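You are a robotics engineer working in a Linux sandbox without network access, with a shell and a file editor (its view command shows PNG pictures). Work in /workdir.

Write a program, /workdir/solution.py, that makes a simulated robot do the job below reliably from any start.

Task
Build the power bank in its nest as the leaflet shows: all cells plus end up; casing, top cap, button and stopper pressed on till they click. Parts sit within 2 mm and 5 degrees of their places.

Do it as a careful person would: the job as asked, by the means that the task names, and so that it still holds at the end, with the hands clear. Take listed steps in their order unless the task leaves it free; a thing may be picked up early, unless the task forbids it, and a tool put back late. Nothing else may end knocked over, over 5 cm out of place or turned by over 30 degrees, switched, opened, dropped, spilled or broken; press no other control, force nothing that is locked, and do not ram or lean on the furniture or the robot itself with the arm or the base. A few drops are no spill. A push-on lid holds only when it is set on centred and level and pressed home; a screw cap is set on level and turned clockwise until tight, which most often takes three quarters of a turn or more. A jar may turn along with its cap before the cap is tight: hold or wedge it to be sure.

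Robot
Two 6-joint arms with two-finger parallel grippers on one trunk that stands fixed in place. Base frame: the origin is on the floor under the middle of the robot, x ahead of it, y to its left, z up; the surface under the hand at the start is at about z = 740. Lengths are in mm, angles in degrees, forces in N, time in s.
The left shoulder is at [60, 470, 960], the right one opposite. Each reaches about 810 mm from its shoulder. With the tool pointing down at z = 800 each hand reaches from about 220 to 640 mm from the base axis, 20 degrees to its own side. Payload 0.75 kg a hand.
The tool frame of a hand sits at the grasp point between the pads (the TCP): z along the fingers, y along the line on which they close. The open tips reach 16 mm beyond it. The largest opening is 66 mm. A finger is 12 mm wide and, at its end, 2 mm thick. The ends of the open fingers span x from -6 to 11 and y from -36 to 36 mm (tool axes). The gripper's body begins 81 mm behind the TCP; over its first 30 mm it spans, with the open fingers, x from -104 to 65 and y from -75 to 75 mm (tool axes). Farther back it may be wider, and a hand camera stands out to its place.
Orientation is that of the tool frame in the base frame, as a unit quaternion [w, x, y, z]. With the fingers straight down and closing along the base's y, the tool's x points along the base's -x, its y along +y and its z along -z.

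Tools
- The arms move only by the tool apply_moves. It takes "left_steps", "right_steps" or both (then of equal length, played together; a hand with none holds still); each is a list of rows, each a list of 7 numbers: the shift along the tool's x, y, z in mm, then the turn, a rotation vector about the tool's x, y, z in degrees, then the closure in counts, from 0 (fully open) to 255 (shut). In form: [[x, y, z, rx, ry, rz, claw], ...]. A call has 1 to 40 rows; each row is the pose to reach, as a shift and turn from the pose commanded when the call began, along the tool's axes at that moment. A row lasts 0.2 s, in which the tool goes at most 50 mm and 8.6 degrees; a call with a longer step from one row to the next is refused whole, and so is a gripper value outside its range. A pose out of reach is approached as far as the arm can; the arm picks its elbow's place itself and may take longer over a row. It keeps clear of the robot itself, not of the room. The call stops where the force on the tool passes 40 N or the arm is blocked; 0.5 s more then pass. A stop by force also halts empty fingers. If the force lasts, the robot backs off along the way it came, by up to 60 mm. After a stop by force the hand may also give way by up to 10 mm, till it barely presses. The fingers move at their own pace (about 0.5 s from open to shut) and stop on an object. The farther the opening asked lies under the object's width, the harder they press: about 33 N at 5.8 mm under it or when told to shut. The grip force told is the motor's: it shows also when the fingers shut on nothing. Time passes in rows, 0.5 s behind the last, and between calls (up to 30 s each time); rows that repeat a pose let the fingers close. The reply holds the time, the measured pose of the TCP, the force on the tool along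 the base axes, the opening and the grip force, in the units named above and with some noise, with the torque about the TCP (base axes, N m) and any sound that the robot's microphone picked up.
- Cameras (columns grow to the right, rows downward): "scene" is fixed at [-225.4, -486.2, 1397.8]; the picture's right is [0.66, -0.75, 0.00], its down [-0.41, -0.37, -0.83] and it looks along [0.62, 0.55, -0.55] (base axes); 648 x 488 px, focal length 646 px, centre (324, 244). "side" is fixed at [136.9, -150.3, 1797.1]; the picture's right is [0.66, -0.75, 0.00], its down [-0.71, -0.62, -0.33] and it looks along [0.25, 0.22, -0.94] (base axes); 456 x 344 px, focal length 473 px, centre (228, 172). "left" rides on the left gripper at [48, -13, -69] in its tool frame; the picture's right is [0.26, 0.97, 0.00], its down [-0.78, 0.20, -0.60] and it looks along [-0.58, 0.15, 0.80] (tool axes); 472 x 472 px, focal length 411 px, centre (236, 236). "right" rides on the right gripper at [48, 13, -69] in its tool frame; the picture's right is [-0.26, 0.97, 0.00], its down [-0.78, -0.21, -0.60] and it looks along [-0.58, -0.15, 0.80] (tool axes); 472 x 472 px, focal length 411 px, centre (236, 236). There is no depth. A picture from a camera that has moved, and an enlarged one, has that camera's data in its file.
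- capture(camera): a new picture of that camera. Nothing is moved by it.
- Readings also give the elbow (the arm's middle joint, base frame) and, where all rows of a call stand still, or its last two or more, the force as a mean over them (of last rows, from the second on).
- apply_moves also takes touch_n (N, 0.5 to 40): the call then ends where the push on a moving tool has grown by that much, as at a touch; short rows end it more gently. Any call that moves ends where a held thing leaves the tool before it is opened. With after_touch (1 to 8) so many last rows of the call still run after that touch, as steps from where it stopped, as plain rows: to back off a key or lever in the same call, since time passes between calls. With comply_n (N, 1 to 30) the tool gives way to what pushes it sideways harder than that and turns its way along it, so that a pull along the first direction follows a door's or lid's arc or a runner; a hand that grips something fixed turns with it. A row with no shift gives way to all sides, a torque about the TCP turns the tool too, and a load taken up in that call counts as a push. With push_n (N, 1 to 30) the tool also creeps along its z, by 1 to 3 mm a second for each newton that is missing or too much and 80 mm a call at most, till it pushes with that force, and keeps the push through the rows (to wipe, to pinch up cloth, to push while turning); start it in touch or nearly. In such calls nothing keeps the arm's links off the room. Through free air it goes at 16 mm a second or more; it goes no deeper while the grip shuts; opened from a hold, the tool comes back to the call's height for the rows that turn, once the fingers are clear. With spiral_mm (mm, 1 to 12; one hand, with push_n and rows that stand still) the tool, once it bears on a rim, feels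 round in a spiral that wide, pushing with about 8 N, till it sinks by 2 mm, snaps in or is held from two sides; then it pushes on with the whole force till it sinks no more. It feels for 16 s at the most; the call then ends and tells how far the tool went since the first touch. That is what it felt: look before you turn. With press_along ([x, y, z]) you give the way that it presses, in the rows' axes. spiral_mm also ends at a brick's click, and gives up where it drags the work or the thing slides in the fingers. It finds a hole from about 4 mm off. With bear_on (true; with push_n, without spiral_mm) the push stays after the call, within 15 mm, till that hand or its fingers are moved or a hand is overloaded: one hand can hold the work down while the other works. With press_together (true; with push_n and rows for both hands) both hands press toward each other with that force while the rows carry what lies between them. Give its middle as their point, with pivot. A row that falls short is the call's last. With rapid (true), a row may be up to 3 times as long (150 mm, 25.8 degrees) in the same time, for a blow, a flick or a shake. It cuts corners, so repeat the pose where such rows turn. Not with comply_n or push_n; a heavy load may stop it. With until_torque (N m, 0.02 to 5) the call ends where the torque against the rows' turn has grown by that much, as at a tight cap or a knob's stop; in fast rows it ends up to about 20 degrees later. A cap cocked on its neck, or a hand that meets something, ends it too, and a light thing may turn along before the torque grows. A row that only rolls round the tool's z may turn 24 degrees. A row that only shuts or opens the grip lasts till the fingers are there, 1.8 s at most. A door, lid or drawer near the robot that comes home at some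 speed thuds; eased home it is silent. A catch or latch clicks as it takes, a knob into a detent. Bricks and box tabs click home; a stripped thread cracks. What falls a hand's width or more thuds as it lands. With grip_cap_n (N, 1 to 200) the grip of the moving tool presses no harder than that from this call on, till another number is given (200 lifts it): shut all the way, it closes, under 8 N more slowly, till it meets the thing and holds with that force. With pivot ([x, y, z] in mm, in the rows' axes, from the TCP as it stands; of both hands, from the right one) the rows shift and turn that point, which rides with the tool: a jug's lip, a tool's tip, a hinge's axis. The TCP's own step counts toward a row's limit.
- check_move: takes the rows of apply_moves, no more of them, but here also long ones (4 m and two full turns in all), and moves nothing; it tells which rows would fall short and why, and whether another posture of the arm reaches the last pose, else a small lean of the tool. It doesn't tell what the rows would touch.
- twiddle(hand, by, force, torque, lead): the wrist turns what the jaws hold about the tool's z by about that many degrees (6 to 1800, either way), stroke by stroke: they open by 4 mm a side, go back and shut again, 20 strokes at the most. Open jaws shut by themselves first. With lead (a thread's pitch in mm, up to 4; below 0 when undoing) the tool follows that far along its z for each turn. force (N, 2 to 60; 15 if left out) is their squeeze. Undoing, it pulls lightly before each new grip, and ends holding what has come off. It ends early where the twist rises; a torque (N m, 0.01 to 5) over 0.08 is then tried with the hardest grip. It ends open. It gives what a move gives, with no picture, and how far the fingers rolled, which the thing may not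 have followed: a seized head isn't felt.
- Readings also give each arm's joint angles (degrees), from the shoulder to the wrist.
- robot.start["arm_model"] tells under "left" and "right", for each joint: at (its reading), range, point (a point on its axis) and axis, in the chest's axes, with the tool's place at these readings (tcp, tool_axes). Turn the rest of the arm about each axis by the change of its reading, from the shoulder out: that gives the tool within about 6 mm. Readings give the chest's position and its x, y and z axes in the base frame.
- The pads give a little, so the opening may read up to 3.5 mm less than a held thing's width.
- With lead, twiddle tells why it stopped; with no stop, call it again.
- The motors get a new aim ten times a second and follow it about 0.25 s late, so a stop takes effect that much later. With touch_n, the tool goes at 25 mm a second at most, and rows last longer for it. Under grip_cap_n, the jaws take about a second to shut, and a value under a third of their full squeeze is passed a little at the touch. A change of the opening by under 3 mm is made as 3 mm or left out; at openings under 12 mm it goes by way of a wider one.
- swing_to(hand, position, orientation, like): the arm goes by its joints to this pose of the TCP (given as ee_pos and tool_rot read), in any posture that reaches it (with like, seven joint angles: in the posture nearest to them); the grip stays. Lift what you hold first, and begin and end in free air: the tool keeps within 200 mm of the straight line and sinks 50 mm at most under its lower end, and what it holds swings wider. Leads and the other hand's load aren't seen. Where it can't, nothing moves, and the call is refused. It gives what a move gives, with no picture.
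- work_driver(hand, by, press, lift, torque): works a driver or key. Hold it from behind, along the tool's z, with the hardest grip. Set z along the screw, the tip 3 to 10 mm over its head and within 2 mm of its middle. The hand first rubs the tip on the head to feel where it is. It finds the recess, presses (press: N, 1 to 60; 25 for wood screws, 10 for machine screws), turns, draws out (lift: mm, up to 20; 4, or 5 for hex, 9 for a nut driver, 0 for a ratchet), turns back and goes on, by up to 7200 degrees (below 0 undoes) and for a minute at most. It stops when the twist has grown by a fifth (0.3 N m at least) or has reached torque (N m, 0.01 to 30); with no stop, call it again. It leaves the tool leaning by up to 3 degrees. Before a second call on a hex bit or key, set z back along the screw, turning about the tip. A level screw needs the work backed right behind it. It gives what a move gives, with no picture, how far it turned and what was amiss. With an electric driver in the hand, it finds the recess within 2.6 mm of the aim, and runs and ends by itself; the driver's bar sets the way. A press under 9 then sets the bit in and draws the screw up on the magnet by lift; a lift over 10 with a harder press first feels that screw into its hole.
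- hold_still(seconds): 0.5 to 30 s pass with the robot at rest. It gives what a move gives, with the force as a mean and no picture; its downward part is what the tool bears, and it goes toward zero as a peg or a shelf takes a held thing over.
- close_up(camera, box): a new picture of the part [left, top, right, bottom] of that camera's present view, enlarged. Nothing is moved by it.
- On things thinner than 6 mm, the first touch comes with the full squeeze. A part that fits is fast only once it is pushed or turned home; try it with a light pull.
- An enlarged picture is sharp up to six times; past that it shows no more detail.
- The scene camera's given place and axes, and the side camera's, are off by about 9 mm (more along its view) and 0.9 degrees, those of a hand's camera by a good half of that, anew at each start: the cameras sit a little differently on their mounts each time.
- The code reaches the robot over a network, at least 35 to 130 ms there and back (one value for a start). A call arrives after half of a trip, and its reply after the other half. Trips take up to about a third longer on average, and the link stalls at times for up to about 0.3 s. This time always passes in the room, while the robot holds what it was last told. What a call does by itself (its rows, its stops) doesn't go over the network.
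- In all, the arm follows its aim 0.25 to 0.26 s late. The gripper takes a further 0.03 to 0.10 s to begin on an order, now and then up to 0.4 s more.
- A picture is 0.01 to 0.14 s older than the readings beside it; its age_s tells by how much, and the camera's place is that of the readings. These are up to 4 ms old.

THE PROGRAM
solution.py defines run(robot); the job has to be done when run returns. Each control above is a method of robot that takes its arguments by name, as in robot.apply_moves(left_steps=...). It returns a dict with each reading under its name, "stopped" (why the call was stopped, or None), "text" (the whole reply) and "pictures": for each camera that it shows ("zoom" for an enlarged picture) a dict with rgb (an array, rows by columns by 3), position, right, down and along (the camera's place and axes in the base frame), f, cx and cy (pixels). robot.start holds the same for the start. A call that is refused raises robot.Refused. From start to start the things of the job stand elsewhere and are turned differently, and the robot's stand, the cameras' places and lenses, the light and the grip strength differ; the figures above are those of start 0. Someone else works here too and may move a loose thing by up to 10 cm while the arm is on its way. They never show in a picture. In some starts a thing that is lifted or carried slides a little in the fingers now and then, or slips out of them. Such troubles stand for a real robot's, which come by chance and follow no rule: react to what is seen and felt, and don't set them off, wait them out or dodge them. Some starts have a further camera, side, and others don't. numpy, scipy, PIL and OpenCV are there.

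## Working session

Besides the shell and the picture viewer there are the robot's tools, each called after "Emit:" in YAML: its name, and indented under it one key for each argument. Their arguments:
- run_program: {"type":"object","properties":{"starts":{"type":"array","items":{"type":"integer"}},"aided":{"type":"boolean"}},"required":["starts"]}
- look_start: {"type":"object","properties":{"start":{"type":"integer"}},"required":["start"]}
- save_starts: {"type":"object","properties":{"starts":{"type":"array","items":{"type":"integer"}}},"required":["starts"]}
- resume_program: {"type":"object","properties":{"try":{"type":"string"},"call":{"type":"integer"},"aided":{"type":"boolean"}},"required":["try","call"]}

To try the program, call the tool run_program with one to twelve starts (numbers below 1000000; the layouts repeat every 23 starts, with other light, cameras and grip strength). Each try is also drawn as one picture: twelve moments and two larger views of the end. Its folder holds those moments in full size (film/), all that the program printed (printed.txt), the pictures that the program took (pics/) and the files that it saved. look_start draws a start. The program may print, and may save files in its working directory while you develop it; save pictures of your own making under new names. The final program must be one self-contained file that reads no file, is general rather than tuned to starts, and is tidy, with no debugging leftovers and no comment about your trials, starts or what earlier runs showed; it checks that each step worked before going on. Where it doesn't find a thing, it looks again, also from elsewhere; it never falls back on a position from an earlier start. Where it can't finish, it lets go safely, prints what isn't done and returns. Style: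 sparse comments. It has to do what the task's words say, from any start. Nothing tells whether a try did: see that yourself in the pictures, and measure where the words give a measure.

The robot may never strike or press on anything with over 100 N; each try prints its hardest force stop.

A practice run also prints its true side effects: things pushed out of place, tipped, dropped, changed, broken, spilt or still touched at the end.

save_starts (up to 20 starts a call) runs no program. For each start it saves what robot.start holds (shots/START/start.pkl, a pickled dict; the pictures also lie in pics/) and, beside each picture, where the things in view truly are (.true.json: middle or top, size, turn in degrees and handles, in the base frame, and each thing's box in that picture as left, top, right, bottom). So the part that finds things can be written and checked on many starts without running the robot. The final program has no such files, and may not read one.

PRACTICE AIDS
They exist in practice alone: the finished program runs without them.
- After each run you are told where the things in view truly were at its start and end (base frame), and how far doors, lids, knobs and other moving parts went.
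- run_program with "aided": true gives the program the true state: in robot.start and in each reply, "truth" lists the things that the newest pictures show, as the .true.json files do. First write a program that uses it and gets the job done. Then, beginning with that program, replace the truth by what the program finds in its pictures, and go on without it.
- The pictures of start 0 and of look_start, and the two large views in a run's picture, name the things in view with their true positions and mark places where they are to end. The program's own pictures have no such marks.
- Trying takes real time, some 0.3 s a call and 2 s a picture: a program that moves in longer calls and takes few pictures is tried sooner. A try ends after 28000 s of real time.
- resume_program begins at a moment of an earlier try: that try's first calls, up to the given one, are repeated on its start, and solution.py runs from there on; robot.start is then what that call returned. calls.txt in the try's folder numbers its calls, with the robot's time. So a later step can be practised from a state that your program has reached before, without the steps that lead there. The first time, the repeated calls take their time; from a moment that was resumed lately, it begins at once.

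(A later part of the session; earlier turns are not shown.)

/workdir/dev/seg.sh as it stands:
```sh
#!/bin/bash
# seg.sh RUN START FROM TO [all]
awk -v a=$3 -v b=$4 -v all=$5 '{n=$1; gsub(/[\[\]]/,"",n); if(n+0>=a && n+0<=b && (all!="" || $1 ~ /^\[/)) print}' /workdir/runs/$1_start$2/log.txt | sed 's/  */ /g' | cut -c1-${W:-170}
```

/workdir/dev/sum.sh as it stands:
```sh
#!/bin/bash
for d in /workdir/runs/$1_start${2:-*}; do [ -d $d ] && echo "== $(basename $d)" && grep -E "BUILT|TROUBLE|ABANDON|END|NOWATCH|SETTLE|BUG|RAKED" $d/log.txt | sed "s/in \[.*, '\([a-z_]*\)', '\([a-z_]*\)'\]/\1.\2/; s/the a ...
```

Emit:
run_program:
  starts: [81,85,86,87,88,89,90,91,77,78,84,72]
  aided: true

```text
start 81: the program ran to its end; ended at 1350 s after 935 calls; force stops 0; side effects: none; picture: runs/037_start81/film.png
truly, at the start (base frame, mm): bottom cap middle [370.0, 415.0, 750.0], turned 114.0 degrees; green contact plate middle [434.0, 326.0, 754.0], turned -89.0 degrees; black cell holder middle [456.0, 200.0, 746.0], turned -179.0 degrees; round cell middle [410.0, 37.0, 772.0], turned -162.0 degrees; round cell middle [368.0, -81.0, 778.0], turned -112.0 degrees; round cell middle [363.0, -163.0, 778.0], turned 68.0 degrees; round cell middle [364.0, -217.0, 778.0], turned -135.0 degrees; round cell middle [528.0, -284.0, 772.0], turned 41.0 degrees; orange cell holder middle [499.0, 425.0, 751.0], turned 165.0 degrees; red contact plate middle [558.0, -145.0, 754.0], turned -90.0 degrees; control board middle [502.0, -145.0, 758.0], turned -90.0 degrees; outer casing middle [667.0, 405.0, 759.0], turned 162.0 degrees; top cap middle [577.0, -46.0, 751.0], turned 22.0 degrees; power button middle [341.0, 143.0, 746.0], turned -101.0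 degrees; dust stopper middle [348.0, -18.0, 746.0], turned 158.0 degrees; narrow parts mat middle [495.0, 327.0, 746.0], turned -89.0 degrees
truly, at the end (base frame, mm): bottom cap middle [540.0, 75.0, 755.0], turned -90.0 degrees; green contact plate middle [539.0, 76.0, 755.0], turned 90.0 degrees; round cell middle [540.0, 116.0, 789.0], turned -148.0 degrees; round cell middle [540.0, 96.0, 789.0], turned -127.0 degrees; round cell middle [540.0, 76.0, 789.0], turned 38.0 degrees; round cell middle [540.0, 55.0, 789.0], turned 31.0 degrees; round cell middle [540.0, 35.0, 789.0], turned 176.0 degrees; orange cell holder middle [540.0, 76.0, 819.0], turned -90.0 degrees; red contact plate middle [540.0, 76.0, 823.0], turned -90.0 degrees; control board middle [541.0, 76.0, 829.0], turned -90.0 degrees; outer casing middle [540.0, 75.0, 795.0], turned -90.0 degrees; top cap middle [540.0, 75.0, 836.0], turned -90.0 degrees; power button middle [540.0, 43.0, 843.0], turned 33.0 degrees; dust stopper middle [540.0, 103.0, 843.0], turned 90.0 degrees; flat battery pack middle [415.0, -460.0, 756.0], turned -90.0 degrees; main board middle [415.0, -550.0, 755.0], turned -90.0 degrees

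start 85: the program ran to its end; ended at 1162 s after 826 calls; force stops 0; side effects: none; picture: runs/037_start85/film.png
truly, at the start (base frame, mm): bottom cap middle [303.0, 275.0, 751.0], turned 102.0 degrees; green contact plate middle [386.0, 226.0, 754.0], turned -90.0 degrees; black cell holder middle [441.0, 226.0, 752.0], turned -90.0 degrees; round cell middle [403.0, 79.0, 772.0], turned -14.0 degrees; round cell middle [559.0, -43.0, 772.0], turned 16.0 degrees; round cell middle [388.0, -57.0, 772.0], turned 24.0 degrees; round cell middle [402.0, -278.0, 778.0], turned -62.0 degrees; round cell middle [535.0, -415.0, 772.0], turned 134.0 degrees; orange cell holder middle [600.0, 307.0, 752.0], turned -163.0 degrees; red contact plate middle [508.0, -245.0, 754.0], turned -90.0 degrees; control board middle [452.0, -245.0, 758.0], turned -90.0 degrees; outer casing middle [532.0, 115.0, 758.0], turned 21.0 degrees; top cap middle [378.0, -14.0, 745.0], turned 1.0 degrees; power button middle [513.0, -29.0, 752.0], turned -111.0 degrees; dust stopper middle [293.0, 3.0, 746.0], turned 1.0 degrees; narrow parts mat middle [447.0, 226.0, 746.0], turned -90.0 degrees
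truly, at the end (base frame, mm): bottom cap middle [490.0, -25.0, 755.0], turned -90.0 degrees; green contact plate middle [490.0, -25.0, 755.0], turned -90.0 degrees; round cell middle [490.0, -45.0, 789.0], turned -13.0 degrees; round cell middle [490.0, -65.0, 789.0], turned 23.0 degrees; round cell middle [489.0, -25.0, 789.0], turned 58.0 degrees; orange cell holder middle [490.0, -25.0, 819.0], turned 90.0 degrees; red contact plate middle [490.0, -25.0, 823.0], turned 90.0 degrees; control board middle [490.0, -25.0, 829.0], turned -90.0 degrees; outer casing middle [490.0, -25.0, 795.0], turned -90.0 degrees; top cap middle [490.0, -25.0, 836.0], turned -90.0 degrees; power button middle [490.0, -57.0, 843.0], turned -111.0 degrees; dust stopper middle [490.0, 3.0, 843.0], turned 90.0 degrees; flat battery pack middle [365.0, -560.0, 756.0], turned -90.0 degrees; main board middle [365.0, -650.0, 755.0], turned -90.0 degrees; wide parts mat middle [450.0, -605.0, 746.0], turned -90.0 degrees; back cover middle [502.0, -560.0, 750.0], turned -90.0 degrees

start 86: the program ran to its end; ended at 1240 s after 832 calls; force stops 0; side effects: none; picture: runs/037_start86/film.png
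truly, at the start (base frame, mm): bottom cap middle [301.0, 391.0, 751.0], turned -89.0 degrees; green contact plate middle [358.0, 392.0, 754.0], turned -89.0 degrees; black cell holder middle [572.0, 426.0, 751.0], turned -30.0 degrees; round cell middle [533.0, 252.0, 772.0], turned -138.0 degrees; round cell middle [569.0, -38.0, 778.0], turned -88.0 degrees; round cell middle [672.0, -127.0, 772.0], turned -14.0 degrees; round cell middle [633.0, -208.0, 772.0], turned 171.0 degrees; round cell middle [534.0, -228.0, 772.0], turned 46.0 degrees; orange cell holder middle [432.0, 377.0, 754.0], turned 64.0 degrees; red contact plate middle [506.0, -80.0, 754.0], turned -88.0 degrees; control board middle [450.0, -81.0, 758.0], turned -88.0 degrees; outer casing middle [405.0, 211.0, 758.0], turned 149.0 degrees; top cap middle [386.0, 25.0, 750.0], turned 88.0 degrees; power button middle [435.0, 43.0, 746.0], turned -43.0 degrees; dust stopper middle [300.0, -186.0, 748.0], turned -8.0 degrees; cell mat middle [448.0, -81.0, 750.0], turned -88.0 degrees
truly, at the end (base frame, mm): bottom cap middle [490.0, 125.0, 755.0], turned 90.0 degrees; green contact plate middle [490.0, 124.0, 755.0], turned 90.0 degrees; black cell holder middle [490.0, 125.0, 761.0], turned -90.0 degrees; round cell middle [490.0, 166.0, 789.0], turned -162.0 degrees; round cell middle [490.0, 104.0, 789.0], turned -32.0 degrees; round cell middle [490.0, 84.0, 789.0], turned 29.0 degrees; round cell middle [490.0, 125.0, 789.0], turned -98.0 degrees; round cell middle [490.0, 145.0, 789.0], turned -180.0 degrees; orange cell holder middle [490.0, 125.0, 819.0], turned 90.0 degrees; red contact plate middle [491.0, 125.0, 823.0], turned -90.0 degrees; control board middle [450.0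, -82.0, 758.0], turned -88.0 degrees; outer casing middle [405.0, 211.0, 758.0], turned 149.0 degrees; top cap middle [386.0, 25.0, 750.0], turned 88.0 degrees; power button middle [435.0, 43.0, 746.0], turned -43.0 degrees; leaflet middle [713.0, 164.0, 873.0], turned -90.0 degrees; cell mat middle [448.0, -82.0, 750.0], turned -88.0 degrees
aborted too many troubles

start 87: the program ran to its end; ended at 1295 s after 973 calls; force stops 0; side effects: pb upper is still touched; picture: runs/037_start87/film.png
truly, at the start (base frame, mm): bottom cap middle [295.0, 291.0, 749.0], turned -89.0 degrees; green contact plate middle [395.0, 235.0, 754.0], turned -85.0 degrees; black cell holder middle [469.0, 71.0, 746.0], turned 21.0 degrees; round cell middle [341.0, -19.0, 772.0], turned 114.0 degrees; round cell middle [386.0, -141.0, 778.0], turned -4.0 degrees; round cell middle [644.0, -280.0, 772.0], turned 48.0 degrees; round cell middle [538.0, -286.0, 778.0], turned -177.0 degrees; round cell middle [569.0, -389.0, 772.0], turned 156.0 degrees; orange cell holder middle [327.0, 59.0, 748.0], turned -39.0 degrees; red contact plate middle [501.0, -234.0, 754.0], turned -94.0 degrees; control board middle [445.0, -230.0, 758.0], turned -94.0 degrees; outer casing middle [625.0, 295.0, 759.0], turned -31.0 degrees; top cap middle [414.0, -417.0, 745.0], turned 6.0 degrees; power button middle [551.0, -60.0, 746.0], turned 120.0 degrees; dust stopper middle [356.0, -126.0, 752.0], turned 22.0 degrees; cell mat middle [443.0, -230.0, 750.0], turned -94.0 degrees
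truly, at the end (base frame, mm): bottom cap middle [490.0, -25.0, 755.0], turned 90.0 degrees; green contact plate middle [489.0, -25.0, 755.0], turned 90.0 degrees; black cell holder middle [489.0, -25.0, 761.0], turned -90.0 degrees; round cell middle [489.0, 16.0, 789.0], turned 115.0 degrees; round cell middle [490.0, -4.0, 789.0], turned -113.0 degrees; round cell middle [490.0, -65.0, 789.0], turned 77.0 degrees; round cell middle [489.0, -45.0, 789.0], turned -151.0 degrees; round cell middle [489.0, -25.0, 789.0], turned -160.0 degrees; orange cell holder middle [489.0, -24.0, 823.0], turned 90.0 degrees; red contact plate middle [501.0, -234.0, 754.0], turned -94.0 degrees; control board middle [445.0, -230.0, 758.0], turned -94.0 degrees; outer casing middle [625.0, 295.0, 759.0], turned -31.0 degrees; top cap middle [414.0, -417.0, 745.0], turned 6.0 degrees; power button middle [619.0, -116.0, 747.0], turned 174.0 degrees; dust stopper middle [356.0, -126.0, 752.0], turned 22.0 degrees; cell mat middle [443.0, -230.0, 750.0], turned -94.0 degrees
aborted watchdog

start 88: the program ran to its end; ended at 1082 s after 702 calls; force stops 0; side effects: none; picture: runs/037_start88/film.png
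truly, at the start (base frame, mm): bottom cap middle [389.0, 176.0, 745.0], turned 106.0 degrees; green contact plate middle [382.0, 392.0, 754.0], turned -81.0 degrees; black cell holder middle [511.0, 317.0, 750.0], turned -19.0 degrees; round cell middle [478.0, 196.0, 778.0], turned 170.0 degrees; round cell middle [557.0, 201.0, 772.0], turned 51.0 degrees; round cell middle [374.0, -77.0, 778.0], turned 94.0 degrees; round cell middle [634.0, -171.0, 772.0], turned 144.0 degrees; round cell middle [518.0, -222.0, 778.0], turned 132.0 degrees; orange cell holder middle [497.0, 12.0, 748.0], turned -4.0 degrees; red contact plate middle [500.0, -128.0, 754.0], turned -87.0 degrees; control board middle [445.0, -131.0, 758.0], turned -87.0 degrees; outer casing middle [567.0, 473.0, 760.0], turned 20.0 degrees; top cap middle [412.0, -244.0, 749.0], turned 168.0 degrees; power button middle [396.0, 39.0, 746.0], turned -11.0 degrees; dust stopper middle [373.0, -153.0, 752.0], turned -47.0 degrees; cell mat middle [443.0, -131.0, 750.0], turned -87.0 degrees
truly, at the end (base frame, mm): bottom cap middle [490.0, 125.0, 755.0], turned -90.0 degrees; green contact plate middle [490.0, 125.0, 755.0], turned 90.0 degrees; black cell holder middle [490.0, 125.0, 761.0], turned 90.0 degrees; round cell middle [490.0, 166.0, 789.0], turned -38.0 degrees; round cell middle [490.0, 145.0, 789.0], turned 24.0 degrees; round cell middle [490.0, 125.0, 789.0], turned 33.0 degrees; round cell middle [490.0, 105.0, 789.0], turned -105.0 degrees; orange cell holder middle [491.0, 125.0, 819.0], turned -90.0 degrees; control board middle [490.0, 125.0, 829.0], turned -90.0 degrees; outer casing middle [490.0, 125.0, 795.0], turned 90.0 degrees; top cap middle [490.0, 125.0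, 836.0], turned -90.0 degrees; power button middle [490.0, 93.0, 843.0], turned -75.0 degrees; dust stopper middle [490.0, 153.0, 843.0], turned -90.0 degrees; flat battery pack middle [365.0, -410.0, 756.0], turned -90.0 degrees; main board middle [365.0, -500.0, 755.0], turned -90.0 degrees; narrow parts mat middle [442.0, 402.0, 746.0], turned -81.0 degrees

start 89: the program ran to its end; ended at 1330 s after 886 calls; force stops 0; side effects: none; picture: runs/037_start89/film.png
truly, at the start (base frame, mm): bottom cap middle [348.0, 273.0, 751.0], turned 84.0 degrees; green contact plate middle [422.0, 226.0, 754.0], turned -89.0 degrees; black cell holder middle [627.0, -39.0, 746.0], turned 108.0 degrees; round cell middle [514.0, 90.0, 772.0], turned 95.0 degrees; round cell middle [613.0, -218.0, 778.0], turned -86.0 degrees; round cell middle [677.0, -258.0, 749.0], turned 92.0 degrees; round cell middle [618.0, -298.0, 778.0], turned -86.0 degrees; round cell middle [614.0, -456.0, 772.0], turned 118.0 degrees; orange cell holder middle [411.0, 10.0, 748.0], turned 74.0 degrees; red contact plate middle [552.0, -262.0, 754.0], turned -86.0 degrees; control board middle [496.0, -265.0, 758.0], turned -86.0 degrees; outer casing middle [560.0, 187.0, 760.0], turned -125.0 degrees; top cap middle [487.0, -397.0, 749.0], turned 78.0 degrees; power button middle [558.0, -362.0, 752.0], turned 8.0 degrees; dust stopper middle [369.0, -99.0, 746.0], turned -146.0 degrees; cell mat middle [494.0, -265.0, 750.0], turned -86.0 degrees
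truly, at the end (base frame, mm): bottom cap middle [540.0, -25.0, 755.0], turned -90.0 degrees; green contact plate middle [540.0, -25.0, 755.0], turned -90.0 degrees; black cell holder middle [540.0, -26.0, 761.0], turned 90.0 degrees; round cell middle [539.0, 16.0, 789.0], turned 124.0 degrees; round cell middle [539.0, -25.0, 789.0], turned -56.0 degrees; round cell middle [540.0, -66.0, 789.0], turned -10.0 degrees; round cell middle [539.0, -5.0, 789.0], turned 4.0 degrees; round cell middle [539.0, -46.0, 789.0], turned 147.0 degrees; orange cell holder middle [539.0, -26.0, 820.0], turned 90.0 degrees; red contact plate middle [539.0, -26.0, 823.0], turned -90.0 degrees; control board middle [539.0, -26.0, 829.0], turned -90.0 degrees; outer casing middle [540.0, -25.0, 795.0], turned -90.0 degrees; top cap middle [540.0, -25.0, 836.0], turned -90.0 degrees; power button middle [540.0, -57.0, 843.0], turned -37.0 degrees; dust stopper middle [540.0, 3.0, 843.0], turned 90.0 degrees; flat battery pack middle [415.0, -560.0, 756.0], turned -90.0 degrees

start 90: the program ran to its end; ended at 365 s after 242 calls; force stops 0; side effects: pb minus is still touched; picture: runs/037_start90/film.png
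truly, at the start (base frame, mm): bottom cap middle [458.0, 224.0, 745.0], turned 165.0 degrees; green contact plate middle [336.0, 388.0, 754.0], turned -80.0 degrees; black cell holder middle [310.0, 105.0, 746.0], turned -161.0 degrees; round cell middle [486.0, -6.0, 778.0], turned -11.0 degrees; round cell middle [331.0, -64.0, 778.0], turned 149.0 degrees; round cell middle [360.0, -106.0, 778.0], turned -33.0 degrees; round cell middle [576.0, -136.0, 772.0], turned 165.0 degrees; round cell middle [582.0, -211.0, 772.0], turned 87.0 degrees; orange cell holder middle [305.0, 224.0, 748.0], turned 142.0 degrees; red contact plate middle [458.0, -95.0, 754.0], turned -90.0 degrees; control board middle [402.0, -95.0, 758.0], turned -90.0 degrees; outer casing middle [499.0, 473.0, 760.0], turned 111.0 degrees; top cap middle [348.0, -187.0, 751.0], turned -87.0 degrees; power button middle [280.0, 48.0, 746.0], turned -8.0 degrees; dust stopper middle [491.0, 77.0, 746.0], turned -46.0 degrees; cell mat middle [400.0, -95.0, 750.0], turned -90.0 degrees
truly, at the end (base frame, mm): bottom cap middle [440.0, 125.0, 755.0], turned 90.0 degrees; green contact plate middle [443.0, 128.0, 799.0], turned 90.0 degrees; black cell holder middle [310.0, 105.0, 746.0], turned -161.0 degrees; round cell middle [486.0, -6.0, 778.0], turned -11.0 degrees; round cell middle [331.0, -64.0, 778.0], turned 149.0 degrees; round cell middle [360.0, -106.0, 778.0], turned -33.0 degrees; round cell middle [576.0, -136.0, 772.0], turned 165.0 degrees; round cell middle [582.0, -211.0, 772.0], turned 87.0 degrees; orange cell holder middle [305.0, 224.0, 748.0], turned 142.0 degrees; red contact plate middle [458.0, -95.0, 754.0], turned -90.0 degrees; control board middle [402.0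, -95.0, 758.0], turned -90.0 degrees; outer casing middle [499.0, 473.0, 760.0], turned 111.0 degrees; top cap middle [348.0, -187.0, 751.0], turned -87.0 degrees; power button middle [280.0, 48.0, 746.0], turned -8.0 degrees; dust stopper middle [462.0, 276.0, 746.0], turned -166.0 degrees; leaflet middle [671.0, 121.0, 873.0], turned -90.0 degrees
aborted too many troubles

start 91: the program ran to its end; ended at 1046 s after 715 calls; force stops 0; side effects: none; picture: runs/037_start91/film.png
truly, at the start (base frame, mm): bottom cap middle [419.0, 186.0, 745.0], turned 46.0 degrees; green contact plate middle [387.0, 331.0, 754.0], turned -94.0 degrees; black cell holder middle [312.0, 185.0, 746.0], turned 84.0 degrees; round cell middle [504.0, 2.0, 778.0], turned -27.0 degrees; round cell middle [345.0, -52.0, 778.0], turned -70.0 degrees; round cell middle [572.0, -145.0, 778.0], turned -90.0 degrees; round cell middle [685.0, -176.0, 772.0], turned -38.0 degrees; round cell middle [364.0, -237.0, 778.0], turned 158.0 degrees; orange cell holder middle [567.0, 195.0, 751.0], turned 73.0 degrees; red contact plate middle [508.0, -145.0, 754.0], turned -90.0 degrees; control board middle [452.0, -145.0, 758.0], turned -90.0 degrees; outer casing middle [389.0, 87.0, 754.0], turned 24.0 degrees; top cap middle [398.0, -328.0, 745.0], turned -5.0 degrees; power button middle [466.0, -10.0, 746.0], turned -51.0 degrees; dust stopper middle [280.0, -84.0, 746.0], turned -45.0 degrees; cell mat middle [450.0, -145.0, 750.0], turned -90.0 degrees
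truly, at the end (base frame, mm): bottom cap middle [490.0, 76.0, 755.0], turned -90.0 degrees; green contact plate middle [490.0, 76.0, 755.0], turned 90.0 degrees; black cell holder middle [490.0, 75.0, 761.0], turned -90.0 degrees; round cell middle [490.0, 96.0, 789.0], turned -72.0 degrees; round cell middle [490.0, 116.0, 789.0], turned -56.0 degrees; round cell middle [489.0, 55.0, 789.0], turned 2.0 degrees; round cell middle [490.0, 35.0, 789.0], turned 24.0 degrees; round cell middle [489.0, 76.0, 789.0], turned -24.0 degrees; orange cell holder middle [490.0, 76.0, 819.0], turned 90.0 degrees; red contact plate middle [490.0, 76.0, 823.0], turned -90.0 degrees; control board middle [490.0, 76.0, 829.0], turned -90.0 degrees; outer casing middle [490.0, 76.0, 795.0], turned -90.0 degrees; top cap middle [490.0, 76.0, 836.0], turned -90.0 degrees; power button middle [490.0, 44.0, 843.0], turned -90.0 degrees; dust stopper middle [490.0, 104.0, 843.0], turned -90.0 degrees; flat battery pack middle [365.0, -460.0, 756.0], turned -90.0 degrees

start 77: the program ran to its end; ended at 1251 s after 848 calls; force stops 0; side effects: pb sleeve on the floor; picture: runs/037_start77/film.png
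truly, at the start (base frame, mm): bottom cap middle [485.0, 199.0, 751.0], turned 95.0 degrees; green contact plate middle [386.0, 221.0, 754.0], turned -90.0 degrees; black cell holder middle [412.0, 97.0, 749.0], turned -78.0 degrees; round cell middle [557.0, -81.0, 749.0], turned -90.0 degrees; round cell middle [552.0, -123.0, 778.0], turned -74.0 degrees; round cell middle [578.0, -220.0, 778.0], turned -87.0 degrees; round cell middle [732.0, -272.0, 772.0], turned 114.0 degrees; round cell middle [332.0, -330.0, 778.0], turned 157.0 degrees; orange cell holder middle [397.0, -35.0, 748.0], turned -141.0 degrees; red contact plate middle [514.0, -224.0, 754.0], turned -87.0 degrees; control board middle [458.0, -227.0, 758.0], turned -87.0 degrees; outer casing middle [634.0, 295.0, 758.0], turned -14.0 degrees; top cap middle [384.0, -282.0, 751.0], turned 91.0 degrees; power button middle [296.0, -188.0, 746.0], turned -174.0 degrees; dust stopper middle [582.0, -43.0, 746.0], turned 73.0 degrees; cell mat middle [456.0, -227.0, 750.0], turned -87.0 degrees
truly, at the end (base frame, mm): bottom cap middle [490.0, -25.0, 755.0], turned 90.0 degrees; green contact plate middle [490.0, -25.0, 755.0], turned 90.0 degrees; black cell holder middle [489.0, -25.0, 761.0], turned -90.0 degrees; round cell middle [489.0, -66.0, 789.0], turned 154.0 degrees; round cell middle [489.0, -5.0, 789.0], turned -26.0 degrees; round cell middle [489.0, -26.0, 789.0], turned -54.0 degrees; round cell middle [489.0, -46.0, 789.0], turned 170.0 degrees; round cell middle [489.0, 16.0, 789.0], turned -22.0 degrees; orange cell holder middle [489.0, -25.0, 820.0], turned -90.0 degrees; red contact plate middle [489.0, -25.0, 823.0], turned -90.0 degrees; control board middle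 [489.0, -25.0, 829.0], turned -90.0 degrees; outer casing middle [148.0, -259.0, 14.0], turned -147.0 degrees; top cap middle [384.0, -282.0, 751.0], turned 91.0 degrees; power button middle [296.0, -188.0, 746.0], turned -174.0 degrees; dust stopper middle [361.0, -160.0, 752.0], turned -105.0 degrees; leaflet middle [707.0, -63.0, 873.0], turned -84.0 degrees
aborted too many troubles

start 78: the program ran to its end; ended at 1163 s after 801 calls; force stops 0; side effects: none; picture: runs/037_start78/film.png
truly, at the start (base frame, mm): bottom cap middle [304.0, 333.0, 751.0], turned -102.0 degrees; green contact plate middle [365.0, 245.0, 754.0], turned -92.0 degrees; black cell holder middle [416.0, 33.0, 746.0], turned -81.0 degrees; round cell middle [356.0, -24.0, 772.0], turned -93.0 degrees; round cell middle [361.0, -108.0, 772.0], turned 84.0 degrees; round cell middle [572.0, -245.0, 778.0], turned -90.0 degrees; round cell middle [697.0, -271.0, 772.0], turned -42.0 degrees; round cell middle [366.0, -394.0, 772.0], turned 105.0 degrees; orange cell holder middle [590.0, 302.0, 752.0], turned -179.0 degrees; red contact plate middle [508.0, -245.0, 754.0], turned -90.0 degrees; control board middle [452.0, -245.0, 758.0], turned -90.0 degrees; outer casing middle [580.0, 12.0, 754.0], turned -97.0 degrees; top cap middle [380.0, -283.0, 751.0], turned -105.0 degrees; power button middle [634.0, -268.0, 746.0], turned -70.0 degrees; dust stopper middle [442.0, -407.0, 746.0], turned -111.0 degrees; narrow parts mat middle [426.0, 243.0, 746.0], turned -92.0 degrees
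truly, at the end (base frame, mm): bottom cap middle [490.0, -25.0, 755.0], turned 90.0 degrees; green contact plate middle [490.0, -25.0, 755.0], turned 90.0 degrees; black cell holder middle [490.0, -25.0, 761.0], turned -90.0 degrees; round cell middle [490.0, -45.0, 789.0], turned -45.0 degrees; round cell middle [490.0, -5.0, 789.0], turned -111.0 degrees; round cell middle [490.0, -25.0, 789.0], turned -11.0 degrees; round cell middle [490.0, 16.0, 789.0], turned -75.0 degrees; orange cell holder middle [490.0, -25.0, 819.0], turned 90.0 degrees; red contact plate middle [490.0, -25.0, 823.0], turned 90.0 degrees; control board middle [490.0, -25.0, 829.0], turned -90.0 degrees; outer casing middle [490.0, -25.0, 795.0], turned 90.0 degrees; top cap middle [490.0, -25.0, 836.0], turned -90.0 degrees; power button middle [490.0, -57.0, 843.0], turned -52.0 degrees; dust stopper middle [490.0, 3.0, 843.0], turned 90.0 degrees; flat battery pack middle [365.0, -560.0, 756.0], turned -90.0 degrees; main board middle [365.0, -650.0, 755.0], turned -90.0 degrees

start 84: the program ran to its end; ended at 1273 s after 839 calls; force stops 0; side effects: none; picture: runs/037_start84/film.png
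truly, at the start (base frame, mm): bottom cap middle [579.0, 152.0, 745.0], turned 80.0 degrees; green contact plate middle [388.0, 411.0, 754.0], turned -92.0 degrees; black cell holder middle [555.0, 374.0, 752.0], turned 34.0 degrees; round cell middle [407.0, 97.0, 749.0], turned -6.0 degrees; round cell middle [471.0, 33.0, 778.0], turned 139.0 degrees; round cell middle [543.0, -105.0, 778.0], turned -57.0 degrees; round cell middle [370.0, -124.0, 778.0], turned -99.0 degrees; round cell middle [572.0, -207.0, 772.0], turned -71.0 degrees; orange cell holder middle [340.0, 194.0, 748.0], turned 178.0 degrees; red contact plate middle [508.0, -45.0, 754.0], turned -90.0 degrees; control board middle [452.0, -45.0, 758.0], turned -90.0 degrees; outer casing middle [579.0, 484.0, 760.0], turned -72.0 degrees; top cap middle [394.0, -45.0, 751.0], turned -90.0 degrees; power button middle [332.0, -225.0, 746.0], turned -36.0 degrees; dust stopper middle [366.0, 113.0, 746.0], turned -51.0 degrees; cell mat middle [450.0, -45.0, 750.0], turned -90.0 degrees
truly, at the end (base frame, mm): bottom cap middle [490.0, 175.0, 755.0], turned 90.0 degrees; green contact plate middle [489.0, 175.0, 755.0], turned -90.0 degrees; black cell holder middle [490.0, 175.0, 761.0], turned 90.0 degrees; round cell middle [490.0, 134.0, 789.0], turned -157.0 degrees; round cell middle [489.0, 155.0, 789.0], turned -29.0 degrees; round cell middle [490.0, 195.0, 789.0], turned -113.0 degrees; round cell middle [489.0, 175.0, 789.0], turned -42.0 degrees; orange cell holder middle [489.0, 175.0, 819.0], turned -90.0 degrees; red contact plate middle [489.0, 176.0, 823.0], turned -90.0 degrees; control board middle [490.0, 176.0, 829.0], turned -90.0 degrees; outer casing middle [490.0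, 175.0, 795.0], turned -90.0 degrees; top cap middle [490.0, 175.0, 836.0], turned -90.0 degrees; power button middle [490.0, 143.0, 843.0], turned -133.0 degrees; dust stopper middle [485.0, 204.0, 847.0], turned 90.0 degrees; main board middle [365.0, -450.0, 755.0], turned -90.0 degrees; flat battery pack middle [365.0, -360.0, 756.0], turned -90.0 degrees
Not done: the stopper did not click

start 72: the program ran to its end; ended at 1262 s after 836 calls; force stops 0; side effects: none; picture: runs/037_start72/film.png
truly, at the start (base frame, mm): bottom cap middle [336.0, 118.0, 745.0], turned 103.0 degrees; green contact plate middle [393.0, 302.0, 754.0], turned -89.0 degrees; black cell holder middle [470.0, 335.0, 752.0], turned 95.0 degrees; round cell middle [332.0, 24.0, 772.0], turned -109.0 degrees; round cell middle [566.0, -83.0, 778.0], turned -88.0 degrees; round cell middle [647.0, -192.0, 772.0], turned -102.0 degrees; round cell middle [562.0, -264.0, 772.0], turned -143.0 degrees; round cell middle [497.0, -283.0, 772.0], turned -74.0 degrees; orange cell holder middle [415.0, 54.0, 748.0], turned -72.0 degrees; red contact plate middle [503.0, -125.0, 754.0], turned -88.0 degrees; control board middle [447.0, -128.0, 758.0], turned -88.0 degrees; outer casing middle [323.0, 277.0, 760.0], turned 105.0 degrees; top cap middle [387.0, -30.0, 751.0], turned -180.0 degrees; power button middle [448.0, -216.0, 752.0], turned -30.0 degrees; dust stopper middle [313.0, -289.0, 746.0], turned 78.0 degrees; cell mat middle [445.0, -128.0, 750.0], turned -88.0 degrees
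truly, at the end (base frame, mm): bottom cap middle [490.0, 75.0, 755.0], turned -90.0 degrees; green contact plate middle [490.0, 76.0, 755.0], turned -90.0 degrees; black cell holder middle [490.0, 75.0, 761.0], turned -90.0 degrees; round cell middle [490.0, 116.0, 789.0], turned -92.0 degrees; round cell middle [489.0, 55.0, 789.0], turned -27.0 degrees; round cell middle [490.0, 35.0, 789.0], turned -77.0 degrees; orange cell holder middle [489.0, 75.0, 819.0], turned -90.0 degrees; red contact plate middle [489.0, 75.0, 823.0], turned -90.0 degrees; control board middle [489.0, 75.0, 829.0], turned -90.0 degrees; outer casing middle [490.0, 75.0, 795.0], turned 90.0 degrees; top cap middle [490.0, 75.0, 836.0], turned -90.0 degrees; power button middle [490.0, 43.0, 843.0], turned -155.0 degrees; dust stopper middle [490.0, 103.0, 843.0], turned -90.0 degrees; flat battery pack middle [365.0, -460.0, 756.0], turned -90.0 degrees; main board middle [365.0, -550.0, 755.0], turned -90.0 degrees; wide parts mat middle [450.0, -505.0, 746.0], turned -90.0 degrees
```

```bash
cd /workdir; N=16 dev/sum.sh 037
```

```text
== 037_start72
[87]bot [125]gre [160]bla [197]cel [229]cel [259]cel [307]cel [354]cel [385]ora [416]red [450]boa [536]cas [590]SETTLE [607]SETTLE [622]SETTLE [656]top [698]but 
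   [721] TROUBLE Lost('the stopper is not where it was') examine_small.lose
[835]sto 
   [836] END 15 sim 1262 real 1893
== 037_start77
[119]bot [185]gre [219]bla [249]cel [280]cel [317]cel [348]cel 
   [348] TROUBLE Lost('the cell is not where it was') in ['choose', 'lose']
   [376] TROUBLE Lost('the cell is not where it was') in ['choose', 'lose']
[456]cel [490]ora [529]red [560]boa 
   [572] TROUBLE Trouble('STOP row 8 (left hand): the held thing left the tool; the commanded pose is now the measured one') follow.s
   [573] TROUBLE Lost('the casing has slipped out') in ['deliver']
   [634] TROUBLE Trouble('STOP row 16 (right hand): the held thing left the tool; the commanded pose is now the measured one') follow
   [635] TROUBLE Lost('the casing has slipped out') in ['deliver']
   [672] TROUBLE Lost('the casing is not where it was') in ['pick', 'lose']
   [719] TROUBLE Lost('the casing is not where it was') grasp.lose
   [747] TROUBLE Lost('the casing is not where it was') in ['pick', 'lose']
   [777] TROUBLE Lost('the casing is not where it was') in ['choose', 'lose']
   [819] TROUBLE Lost('the casing is not where it was') grasp.lose
   [848] TROUBLE Lost('the casing is not where it was') in ['pick', 'lose']
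   [848] END 11 sim 1251 real 1737
== 037_start78
[110]bot [147]gre [180]bla [212]cel [241]cel [276]cel [311]cel [344]cel [380]ora [421]red [458]boa 
   [465] TROUBLE Lost('the casing is not where it was') in ['pick', 'lose']
   [522] TROUBLE Lost('the casing is not where it was') in ['pick', 'lose']
   [551] TROUBLE Lost('the casing is not where it was') in ['pick', 'lose']
[653]cas [700]top [751]but [800]sto 
   [801] END 15 sim 1163 real 1729
== 037_start81
   [66] RAKED casing [654.8 412.1 759.1] yaw -29.1 tilt 91.6
   [98] RAKED casing [658.6 413.5 758.4] yaw -27.9 tilt 90.2
[154]bot [199]gre [239]bla [274]cel [309]cel [343]cel [374]cel [407]cel [439]ora [475]red [529]boa [618]cas [686]top 
   [820] TROUBLE Trouble('the button does not go in') put_in.enter
[881]but [934]sto 
   [935] END 15 sim 1350 real 2196
== 037_start84
[93]bot [148]gre [185]bla [229]cel [262]cel [313]cel [361]cel 
   [365] TROUBLE Lost('the cell is not where it was') in ['pick', 'lose']
[424]cel [459]ora [491]red [523]boa 
   [537] TROUBLE Trouble('STOP row 5 (left hand): the held thing left the tool; the commanded pose is now the measured one') follow.s
   [538] TROUBLE Lost('the casing has slipped out') in ['deliver']
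[634]cas [716]top [762]but [838]sto 
   [839] END 15 sim 1273 real 1879
== 037_start85
[113]bot [154]gre [190]bla [223]cel [253]cel [286]cel [326]cel [357]cel [395]ora [424]red [461]boa [576]cas [689]top [733]but 
   [737] TROUBLE Lost('the stopper is not where it was') in ['pick', 'lose']
[825]sto 
   [826] END 15 sim 1162 real 1833
== 037_start86
   [54] TROUBLE Lost('the stopper is not where it was') examine_small.lose
[110]bot [146]gre [188]bla [238]cel [288]cel [319]cel [351]cel [386]cel [421]ora [466]SETTLE [483]SETTLE [500]SETTLE [519]SETTLE 
   [536] TROUBLE Trouble('the red plate is not in its seat') put_in.check
   [548] TROUBLE Lost('the red plate is not where it was') grasp.lose
   [589] TROUBLE Lost('the red plate is not where it was') grasp.lose
   [630] TROUBLE Lost('the red plate is not where it was') grasp.lose
   [653] TROUBLE Lost('no red plate is in sight') in ['choose']
   [689] TROUBLE Trouble('STOP row 1 (left hand): the held thing left the tool; the commanded pose is now the measured one') grip.sen
   [706] TROUBLE Lost('the red plate is not where it was') grasp.lose
   [748] TROUBLE Lost('the red plate is not where it was') grasp.lose
   [790] TROUBLE Lost('the red plate is not where it was') grasp.lose
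   [831] TROUBLE Trouble('STOP row 4 (left hand): the held thing left the tool; the commanded pose is now the measured one') follow.s
   [832] TROUBLE Lost('the red plate has slipped out') in ['deliver']
   [832] END 9 sim 1240 real 1789
== 037_start87
   [60] TROUBLE Lost('the button is not where it was') in ['pick', 'lose']
   [84] TROUBLE Lost('the button is not where it was') examine_small.lose
   [119] TROUBLE Lost('the button is not where it was') grasp.lose
[179]bot [220]gre [252]bla [284]cel [319]cel [354]cel [388]cel [419]cel 
   [434] TROUBLE Trouble('STOP row 7 (right hand): the held thing left the tool; the commanded pose is now the measured one') follow.
   [435] TROUBLE Lost('the orange holder has slipped out') in ['deliver']
   [599] TROUBLE Trouble('the orange holder does not go in') put_in.enter
   [727] TROUBLE Trouble('the orange holder does not go in') put_in.enter
   [862] TROUBLE Trouble('the orange holder does not go in') put_in.enter
   [973] END 8 sim 1294 real 2300
== 037_start88
[85]bot [127]gre [163]bla [193]cel [223]cel [261]cel [291]cel [326]cel [359]ora [393]red [428]boa [524]cas [604]top [651]but [701]sto 
   [702] END 15 sim 1082 real 1657
== 037_start89
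   [72] RAKED black holder [606.  -69.9 745.8] yaw 64.9 tilt 0.3
   [120] RAKED black holder [598.5 -84.5 748.1] yaw 62.1 tilt 4.4
   [149] RAKED black holder [605.9 -70.2 745.7] yaw 65.3 tilt 0.9
[220]bot [277]gre [319]bla [350]cel [391]cel [423]cel [456]cel [491]cel [528]ora [572]red [604]boa [691]cas [760]top [802]but 
   [814] TROUBLE Lost('the stopper is not where it was') grasp.lose
[885]sto 
   [886] END 15 sim 1330 real 1898
== 037_start90
[112]bot 
   [238] TROUBLE Trouble('the green plate does not go in') put_in.enter
[240]ABANDON 
   [241] TROUBLE Trouble('the arm was stopped: out of reach') follow.send
   [242] TROUBLE AttributeError("'NoneType' object has no attribute 'arm'") in ['deliver']
   [242] BUG Traceback (most recent call last):
   [242] END 1 sim 365 real 576
== 037_start91
[89]bot [142]gre [174]bla [207]cel [246]cel [277]cel [309]cel [341]cel [375]ora [410]red [443]boa [528]cas [617]top [669]but [714]sto 
   [715] END 15 sim 1046 real 1615
```

```bash
cd /workdir; W=165 dev/seg.sh 037 90 112 243 | grep -v -E "DIP|stack" | cut -c1-150 | head -70; grep -A14 "BUG" runs/037_start90/log.txt | tail -8; W=165 dev/seg.sh 037 90 238 243 all | cut -c1-220 | head
```

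```text
[112] SEEN bottom cap z [ 0. -0.4 0.4 -0.1] xy [[0.4, 0.1], [0.4, 0.4]] TRUE [440, 125, 756] yaw 90 tilt 0
[112] BUILT bottom cap 1 sim 230 real 338 cpu 35 mem 253
[112] PICK green plate left cost 2.5 last at [ 0. 0. -1.3] z [-0.17 0. -0.98] 35.7 35.7
[116] locate green plate s0.95 n600 moved [ 0.3 -0.5 -0.6 0.4 -0.3 -0.3] [330.9 390.9 753.6] yaw -79.0 tilt 0.5 TRUE [336, 388, 754] yaw -80 tilt 0
[122] GRIPPED 21.8 5.1 want 21.7
[124] locate green plate s0.86 n443 moved [ 0.7 0.2 -0.1 -0.1 -0.9 -0.1] [333.3 390.3 778.9] yaw -79.5 tilt 1.2 TRUE [338, 387, 780] yaw -80 tilt 2
[127] locate green plate s0.72 n437 moved [-0.1 0.1 -0.3 0.3 -1.1 -0.4] [406. 128.8 791.4] yaw 90.7 tilt 9.2 TRUE [409, 125, 792] yaw 90 tilt 9
[127] LOOK green plate h [28.2 27.7] off [[-1.0, -1.0], [-31.1, -31.1]]
[132] locate green plate s0.56 n928 moved [ 0.2 -0.2 0.4 0.2 1.4 0.3] [438.8 126.8 778.1] yaw 90.4 tilt 9.1 TRUE [442, 123, 778] yaw 90 tilt 9
[132] LOOK green plate h [14.7 15.4] off [[1.2, 1.2], [1.2, 1.2]]
[137] locate green plate s0.40 n915 moved [ 0.2 -0.6 1.2 0.1 -3.9 -0.7] [435.9 130.6 768.5] yaw 91.0 tilt 10.1 TRUE [438, 128, 767] yaw 90 tilt 9
[137] LOOK green plate h [5.6 4.4] off [[-2.8, -2.9], [-3.1, -3.1]]
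[141] locate green plate s0.34 n916 moved [ 0. -0.2 0.9 0.3 3.7 0.8] [437.1 129.3 779.2] yaw 91.2 tilt 9.5 TRUE [440, 127, 777] yaw 91 tilt 9
[141] LOOK green plate h [15.4 15.7] off [[-1.6, -1.2], [-2.2, -2.2]]
[154] locate green plate s0.44 n915 moved [-0. 0.1 -0.1 -5. -3. -0.3] [438.9 131.4 767.6] yaw 91.4 tilt 5.8 TRUE [442, 129, 766] yaw 91 tilt 5
[154] LOOK green plate h [9. 8.] off [[-3.0, -2.7], [-0.1, -0.0]]
[158] locate green plate s0.44 n917 moved [ 0.1 -0.1 0.3 0. -0. 0. ] [438. 131.3 770.8] yaw 91.5 tilt 5.6 TRUE [440, 129, 769] yaw 91 tilt 4
[158] LOOK green plate h [12.2 11.3] off [[-3.0, -2.6], [-1.1, -1.1]]
[166] locate green plate s0.45 n924 moved [-0. -0.1 0.3 -4. 1.1 0.4] [440.5 129.1 768.3] yaw 90.7 tilt 4.9 TRUE [443, 127, 767] yaw 90 tilt 6
[166] LOOK green plate h [8.6 9.2] off [[-0.5, -0.3], [0.7, 0.7]]
[170] locate green plate s0.45 n928 moved [ 0. -0.1 0.2 -0.2 0.1 -0.1] [439. 129.7 770.5] yaw 90.5 tilt 4.8 TRUE [442, 127, 769] yaw 90 tilt 6
[170] LOOK green plate h [10.7 11.5] off [[-1.2, -1.0], [-0.9, -0.9]]
[175] locate green plate s0.46 n932 moved [-0. 0.1 -0. -4.7 1.8 0.4] [439.2 130. 767.7] yaw 91.0 tilt 4.3 TRUE [442, 127, 767] yaw 91 tilt 6
[175] LOOK green plate h [8.4 9.2] off [[-1.4, -1.2], [0.0, -0.0]]
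[179] locate green plate s0.48 n928 moved [ 0.1 -0.2 0.3 -0.2 0.1 -0. ] [438. 130.9 770.2] yaw 91.0 tilt 4.3 TRUE [441, 129, 769] yaw 91 tilt 6
[179] LOOK green plate h [10.7 11.8] off [[-2.3, -2.0], [-1.4, -1.5]]
[190] locate green plate s0.47 n906 moved [-0.1 -0.1 0.1 -4.9 1.8 -0. ] [439.2 130.6 767.9] yaw 90.6 tilt 4.5 TRUE [442, 128, 767] yaw 90 tilt 6
[190] LOOK green plate h [8.3 9.1] off [[-2.0, -1.9], [-0.4, -0.4]]
[194] locate green plate s0.46 n910 moved [ 0.1 -0.2 0.4 -0.1 -0.1 -0. ] [438.2 131.2 771.2] yaw 90.9 tilt 4.6 TRUE [441, 129, 770] yaw 90 tilt 6
[194] LOOK green plate h [11.5 12.4] off [[-2.6, -2.4], [-1.4, -1.5]]
[206] locate green plate s0.41 n874 moved [-0.1 -0.2 0.3 -4.7 2.1 -0.2] [439.6 130.5 768.2] yaw 90.5 tilt 4.6 TRUE [442, 128, 767] yaw 90 tilt 6
[206] LOOK green plate h [8.5 9.3] off [[-1.6, -1.5], [-0.5, -0.5]]
[210] locate green plate s0.45 n877 moved [ 0. -0. 0. -1.3 0.5 0. ] [438. 131.1 769.5] yaw 90.6 tilt 3.5 TRUE [441, 129, 768] yaw 90 tilt 6
[210] LOOK green plate h [10.8 12. ] off [[-2.3, -2.2], [-2.2, -2.2]]
[216] locate green plate s0.40 n824 moved [-0. -0.3 0.3 -3.8 1.6 -0.1] [440.1 130.7 768.7] yaw 90.7 tilt 5.5 TRUE [443, 129, 767] yaw 90 tilt 6
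[216] LOOK green plate h [8.3 8.9] off [[-2.0, -2.0], [0.1, 0.1]]
[220] locate green plate s0.41 n828 moved [ 0.1 -0.1 0.2 -0.3 -0.1 -0.1] [439. 131.7 770.6] yaw 90.7 tilt 5.5 TRUE [442, 130, 769] yaw 90 tilt 6
[220] LOOK green plate h [10.3 11. ] off [[-3.0, -2.9], [-1.0, -1.0]]
[233] locate green plate s0.42 n788 moved [-0.1 -0.1 0.1 -2.6 1.3 -0.1] [440.8 131.9 769.9] yaw 90.2 tilt 7.2 TRUE [444, 130, 769] yaw 90 tilt 7
[233] LOOK green plate h [8.1 8.6] off [[-3.3, -3.3], [0.6, 0.5]]
[237] locate green plate s0.39 n792 moved [ 0. -0.2 0.2 -0.5 -0.3 -0.1] [440.1 132.5 773. ] yaw 90.3 tilt 6.9 TRUE [443, 131, 772] yaw 90 tilt 7
[237] LOOK green plate h [11.6 12. ] off [[-3.9, -3.9], [-0.0, -0.1]]
[238] TROUBLE Trouble('the green plate does not go in') in ['deliver', 'run', 'put_in', 'enter']
[240] locate green plate s0.69 n418 moved [-0.1 1.3 -1. 0.7 3.6 0.5] [438.7 132.9 794.9] yaw 90.7 tilt 9.3 TRUE [442, 128, 796] yaw 90 tilt 9
[240] ABANDON
[241] TROUBLE Trouble('the arm was stopped: out of reach') in ['travel', 'park', 'follow', 'send']
[242] TROUBLE AttributeError("'NoneType' object has no attribute 'arm'") in ['deliver']
[242] BUG Traceback (most recent call last):
[242] END 1 sim 365 real 576
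    self.deliver(self.leg)
    ~~~~~~~~~~~~^^^^^^^^^^
  File "solution.py", line 2754, in deliver
    arm, thing = leg.arm, leg.thing
                 ^^^^^^^
AttributeError: 'NoneType' object has no attribute 'arm'

[242] END 1 sim 365 real 576
 238 t358 l n5 [438.8, 118.8, 784.6] F [-5.1, 7.4, 0.5] w 21.4 4.5 
[238] TROUBLE Trouble('the green plate does not go in') in ['deliver', 'run', 'put_in', 'enter']
 239 t359 l n5 [438.9, 118.0, 809.1] F [1.2, -0.6, -2.8] w 21.4 4.3 
[240] locate green plate s0.69 n418 moved [-0.1 1.3 -1. 0.7 3.6 0.5] [438.7 132.9 794.9] yaw 90.7 tilt 9.3 TRUE [442, 128, 796] yaw 90 tilt 9
[240] ABANDON
 241 t364 r n21 [297.0, 61.5, 910.9] F [0.8, 8.7, -2.6] w 65.9 0.1 EXTRA right hand out of reach, approached as far as the arm can: row 3 (row 3: the arm would meet 
[241] TROUBLE Trouble('the arm was stopped: out of reach') in ['travel', 'park', 'follow', 'send']
 242 t365 r n0 [297.6, 60.6, 911.4] F [-0.1, -0.3, 0.9] w 65.9 0.0 
[242] TROUBLE AttributeError("'NoneType' object has no attribute 'arm'") in ['deliver']
[242] BUG Traceback (most recent call last):
```

```bash
cd /workdir; W=165 dev/seg.sh 037 86 421 548 | grep -v -E "DIP" | cut -c1-160 | head -50
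```

```text
[421] stack 2 s0.66 n431 guide [-0.7 0.1 0.1] [-0.1 -0.3 0.1] l [ 0.2 -0.2 0.1 0.2 -0.1 -0.1] r [ 0.3 -0.6 0.3 0.1 0.1 0. ]
[421] SEEN orange holder z [0.1 0.5 0. 0.4] xy [[-0.1, -0.1], [-0.1, -0.4]] TRUE [490, 126, 819] yaw 90 tilt 0
[421] BUILT orange holder 9 sim 670 real 1010 cpu 86 mem 273
[421] PICK red plate right cost 5.2 last at [12. 0. 1.7] z [-0.71 0. -0.71] 32.3 32.3
[425] locate red plate s0.96 n468 moved [ 0.2 -0.5 -0.3 -0.4 -0.1 -0.2] [504.2 -82.1 753.6] yaw -88.5 tilt 0.4 TRUE [506, -80, 754] yaw -88 tilt 0
[431] GRIPPED 17.9 4.0 want 18.3
[433] locate red plate s0.93 n464 moved [-0.2 -0.3 -0.1 0.7 0.7 -0.2] [502.6 -82.3 779.8] yaw -88.6 tilt 0.5 TRUE [505, -80, 780] yaw -89 tilt 5
[436] locate red plate s0.73 n465 moved [-0. -0.2 0.5 0.5 -0. -0.1] [453.2 121.3 846.6] yaw -90.0 tilt 13.8 TRUE [454, 124, 846] yaw -90 tilt 9
[436] stack 1 s0.64 n154 guide [-0.5 0.4 0. ] [-0. 0. 0.3] r [ 0. 0.3 -0.1 0.1 -0. 0. ]
[436] LOOK red plate h [21.6 21.5] off [[1.8, 1.8], [-35.4, -35.6]]
[441] locate red plate s0.64 n861 moved [ 0.1 -0.3 -1.5 -0.8 4. 0.2] [488.8 122.9 834.7] yaw -89.8 tilt 9.9 TRUE [490, 126, 835] yaw -90 tilt 9
[441] stack 2 s0.60 n343 guide [-0.8 0.4 0.1] [-0. 0.1 0.4] r [-0. 0.3 0.4 0.1 -0. -0. ] l [ 0.4 0.1 0.1 0.1 -0. 0. ]
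[441] LOOK red plate h [10.2 11. ] off [[0.0, 0.0], [-0.1, -0.1]]
[450] locate red plate s0.73 n876 moved [ 0.1 -0.1 -0.6 -1.4 0.4 -0.4] [493.6 121.8 827.8] yaw -90.8 tilt 13.9 TRUE [494, 124, 828] yaw -91 tilt 14
[450] stack 2 s0.56 n278 guide [-0.2 0.1 0.1] [0. 0.1 0.5] r [-0.3 0.2 0.7 0. 0.1 0. ] l [ 0.3 -0.1 0.1 0. -0. 0. ]
[450] LOOK red plate h [1.7 4. ] off [[1.3, 1.3], [5.8, 3.8]]
[454] locate red plate s0.71 n875 moved [ 0.1 0.1 -0.1 -0.4 0.3 -0.3] [493.6 123.9 840.4] yaw -91.0 tilt 14.2 TRUE [496, 125, 840] yaw -91 tilt 14
[454] stack 2 s0.57 n492 guide [-0.2 0.3 0.1] [-0.1 -0.1 0.6] r [-0.2 0.1 0.5 0.1 0.1 0. ] l [ 0.3 -0.1 0.2 0. -0. 0. ]
[454] LOOK red plate h [14.6 16. ] off [[-0.7, -0.8], [6.5, 4.0]]
[459] locate red plate s0.70 n875 moved [ 0.2 0. -0.7 0.2 -0.9 0.1] [490.9 122.6 827.2] yaw -89.7 tilt 14.9 TRUE [491, 125, 828] yaw -90 tilt 14
[459] stack 2 s0.40 n255 guide [0.1 0.2 0.1] [-0.1 -0.1 0.4] r [-0.2 0.7 0.7 0.1 0.2 0.1] l [ 0.2 -0.1 0.3 0.1 -0. 0. ]
[459] LOOK red plate h [2. 2.4] off [[0.2, 0.2], [2.1, 2.2]]
[461] LOWERED red plate True [2.1 2.8]
[461] ENTERED red plate 4.75 [2.1 2.8] low 1.5
[466] stack 2 s0.33 n399 guide [-0.1 0.4 -0. ] [-0.1 -0.2 0.6] r [-0.2 0.3 0.1 0.1 0. 0. ] l [ 0.2 -0. 0.3 0.1 0. 0.1]
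[466] SEEN red plate z [-0. -0.2 5. 4.8] xy [[-0.2, 0.2], [0.3, -3.0]] TRUE [489, 125, 825] yaw -91 tilt 3
[466] SETTLE red plate
[470] stack 1 s0.68 n237 guide [-0.1 0.4 -0. ] [-0. -0.2 0.8] l [0.3 0. 0.2 0.2 0.1 0. ]
[483] stack 2 s0.44 n392 guide [-0.2 0.7 -0.1] [ 0.1 -0.2 1. ] r [-0.4 -0.4 -0.1 -0. -0.1 -0. ] l [ 0.3 -0. 0.5 0.2 0.2 0.2]
[483] SEEN red plate z [ 0.2 -0.1 5.8 5.5] xy [[-0.3, 0.1], [0.3, -4.0]] TRUE [489, 125, 825] yaw -91 tilt 3
[483] SETTLE red plate
[487] stack 1 s0.69 n234 guide [-0.2 0.7 -0.1] [ 0. -0.2 0.9] l [0.3 0.2 0.6 0.2 0.3 0.1]
[500] stack 2 s0.39 n380 guide [-0.3 1.5 -0.1] [ 0.1 -0.1 1. ] r [-0.5 -0.3 -0.1 -0.1 -0.1 -0.1] l [0.5 0.1 0.6 0.1 0.5 0.3]
[500] SEEN red plate z [4.1 0. 6.7 2.6] xy [[-0.7, 0.4], [0.1, -4.4]] TRUE [490, 126, 825] yaw -91 tilt 13
[500] SETTLE red plate
[504] stack 1 s0.67 n224 guide [-0.4 1.5 -0.1] [ 0. -0.1 0.8] l [0.2 0.7 0.8 0.2 0.5 0.2]
[519] stack 2 s0.39 n437 guide [-0.4 1.3 -0.1] [-0. -0.2 0.5] r [-0.7 0. 0.1 -0.1 -0. 0. ] l [0.1 0.1 0.5 0.1 0.6 0.3]
[519] SEEN red plate z [ 4.2 -0.1 6. 1.7] xy [[-0.3, 0.1], [0.3, -3.6]] TRUE [489, 126, 825] yaw -91 tilt 13
[519] SETTLE red plate
[523] stack 1 s0.72 n217 guide [-0.5 1.3 -0.1] [-0. -0.2 0.5] l [0. 0.5 0.5 0.1 0.6 0.2]
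[536] stack 2 s0.37 n501 guide [-0.6 1.4 -0.1] [-0.1 0. 0.4] r [-0.4 0.3 -0.3 0. 0.1 0. ] l [0.1 0.4 0.2 0.1 0.5 0.2]
[536] SEEN red plate z [ 5.1 -0. 5.6 0.4] xy [[-0.3, 0.2], [0.1, -2.6]] TRUE [490, 126, 825] yaw -91 tilt 16
[536] TROUBLE Trouble('the red plate is not in its seat') in ['deliver', 'run', 'put_in', 'check']
[536] PICK red plate left cost 7.9 last at [ 0. 0. -0.9] z [-0.17 0. -0.98] 32.3 32.3
[540] locate red plate s0.64 n469 moved [-0.1 -0.1 0.1 -0.6 -0.3 -0. ] [488.8 123.4 825.6] yaw 89.1 tilt 16.2 TRUE [490, 126, 825] yaw -91 tilt 16
[548] TROUBLE Lost('the red plate is not where it was') in ['pick', 'grasp', 'lose']
```

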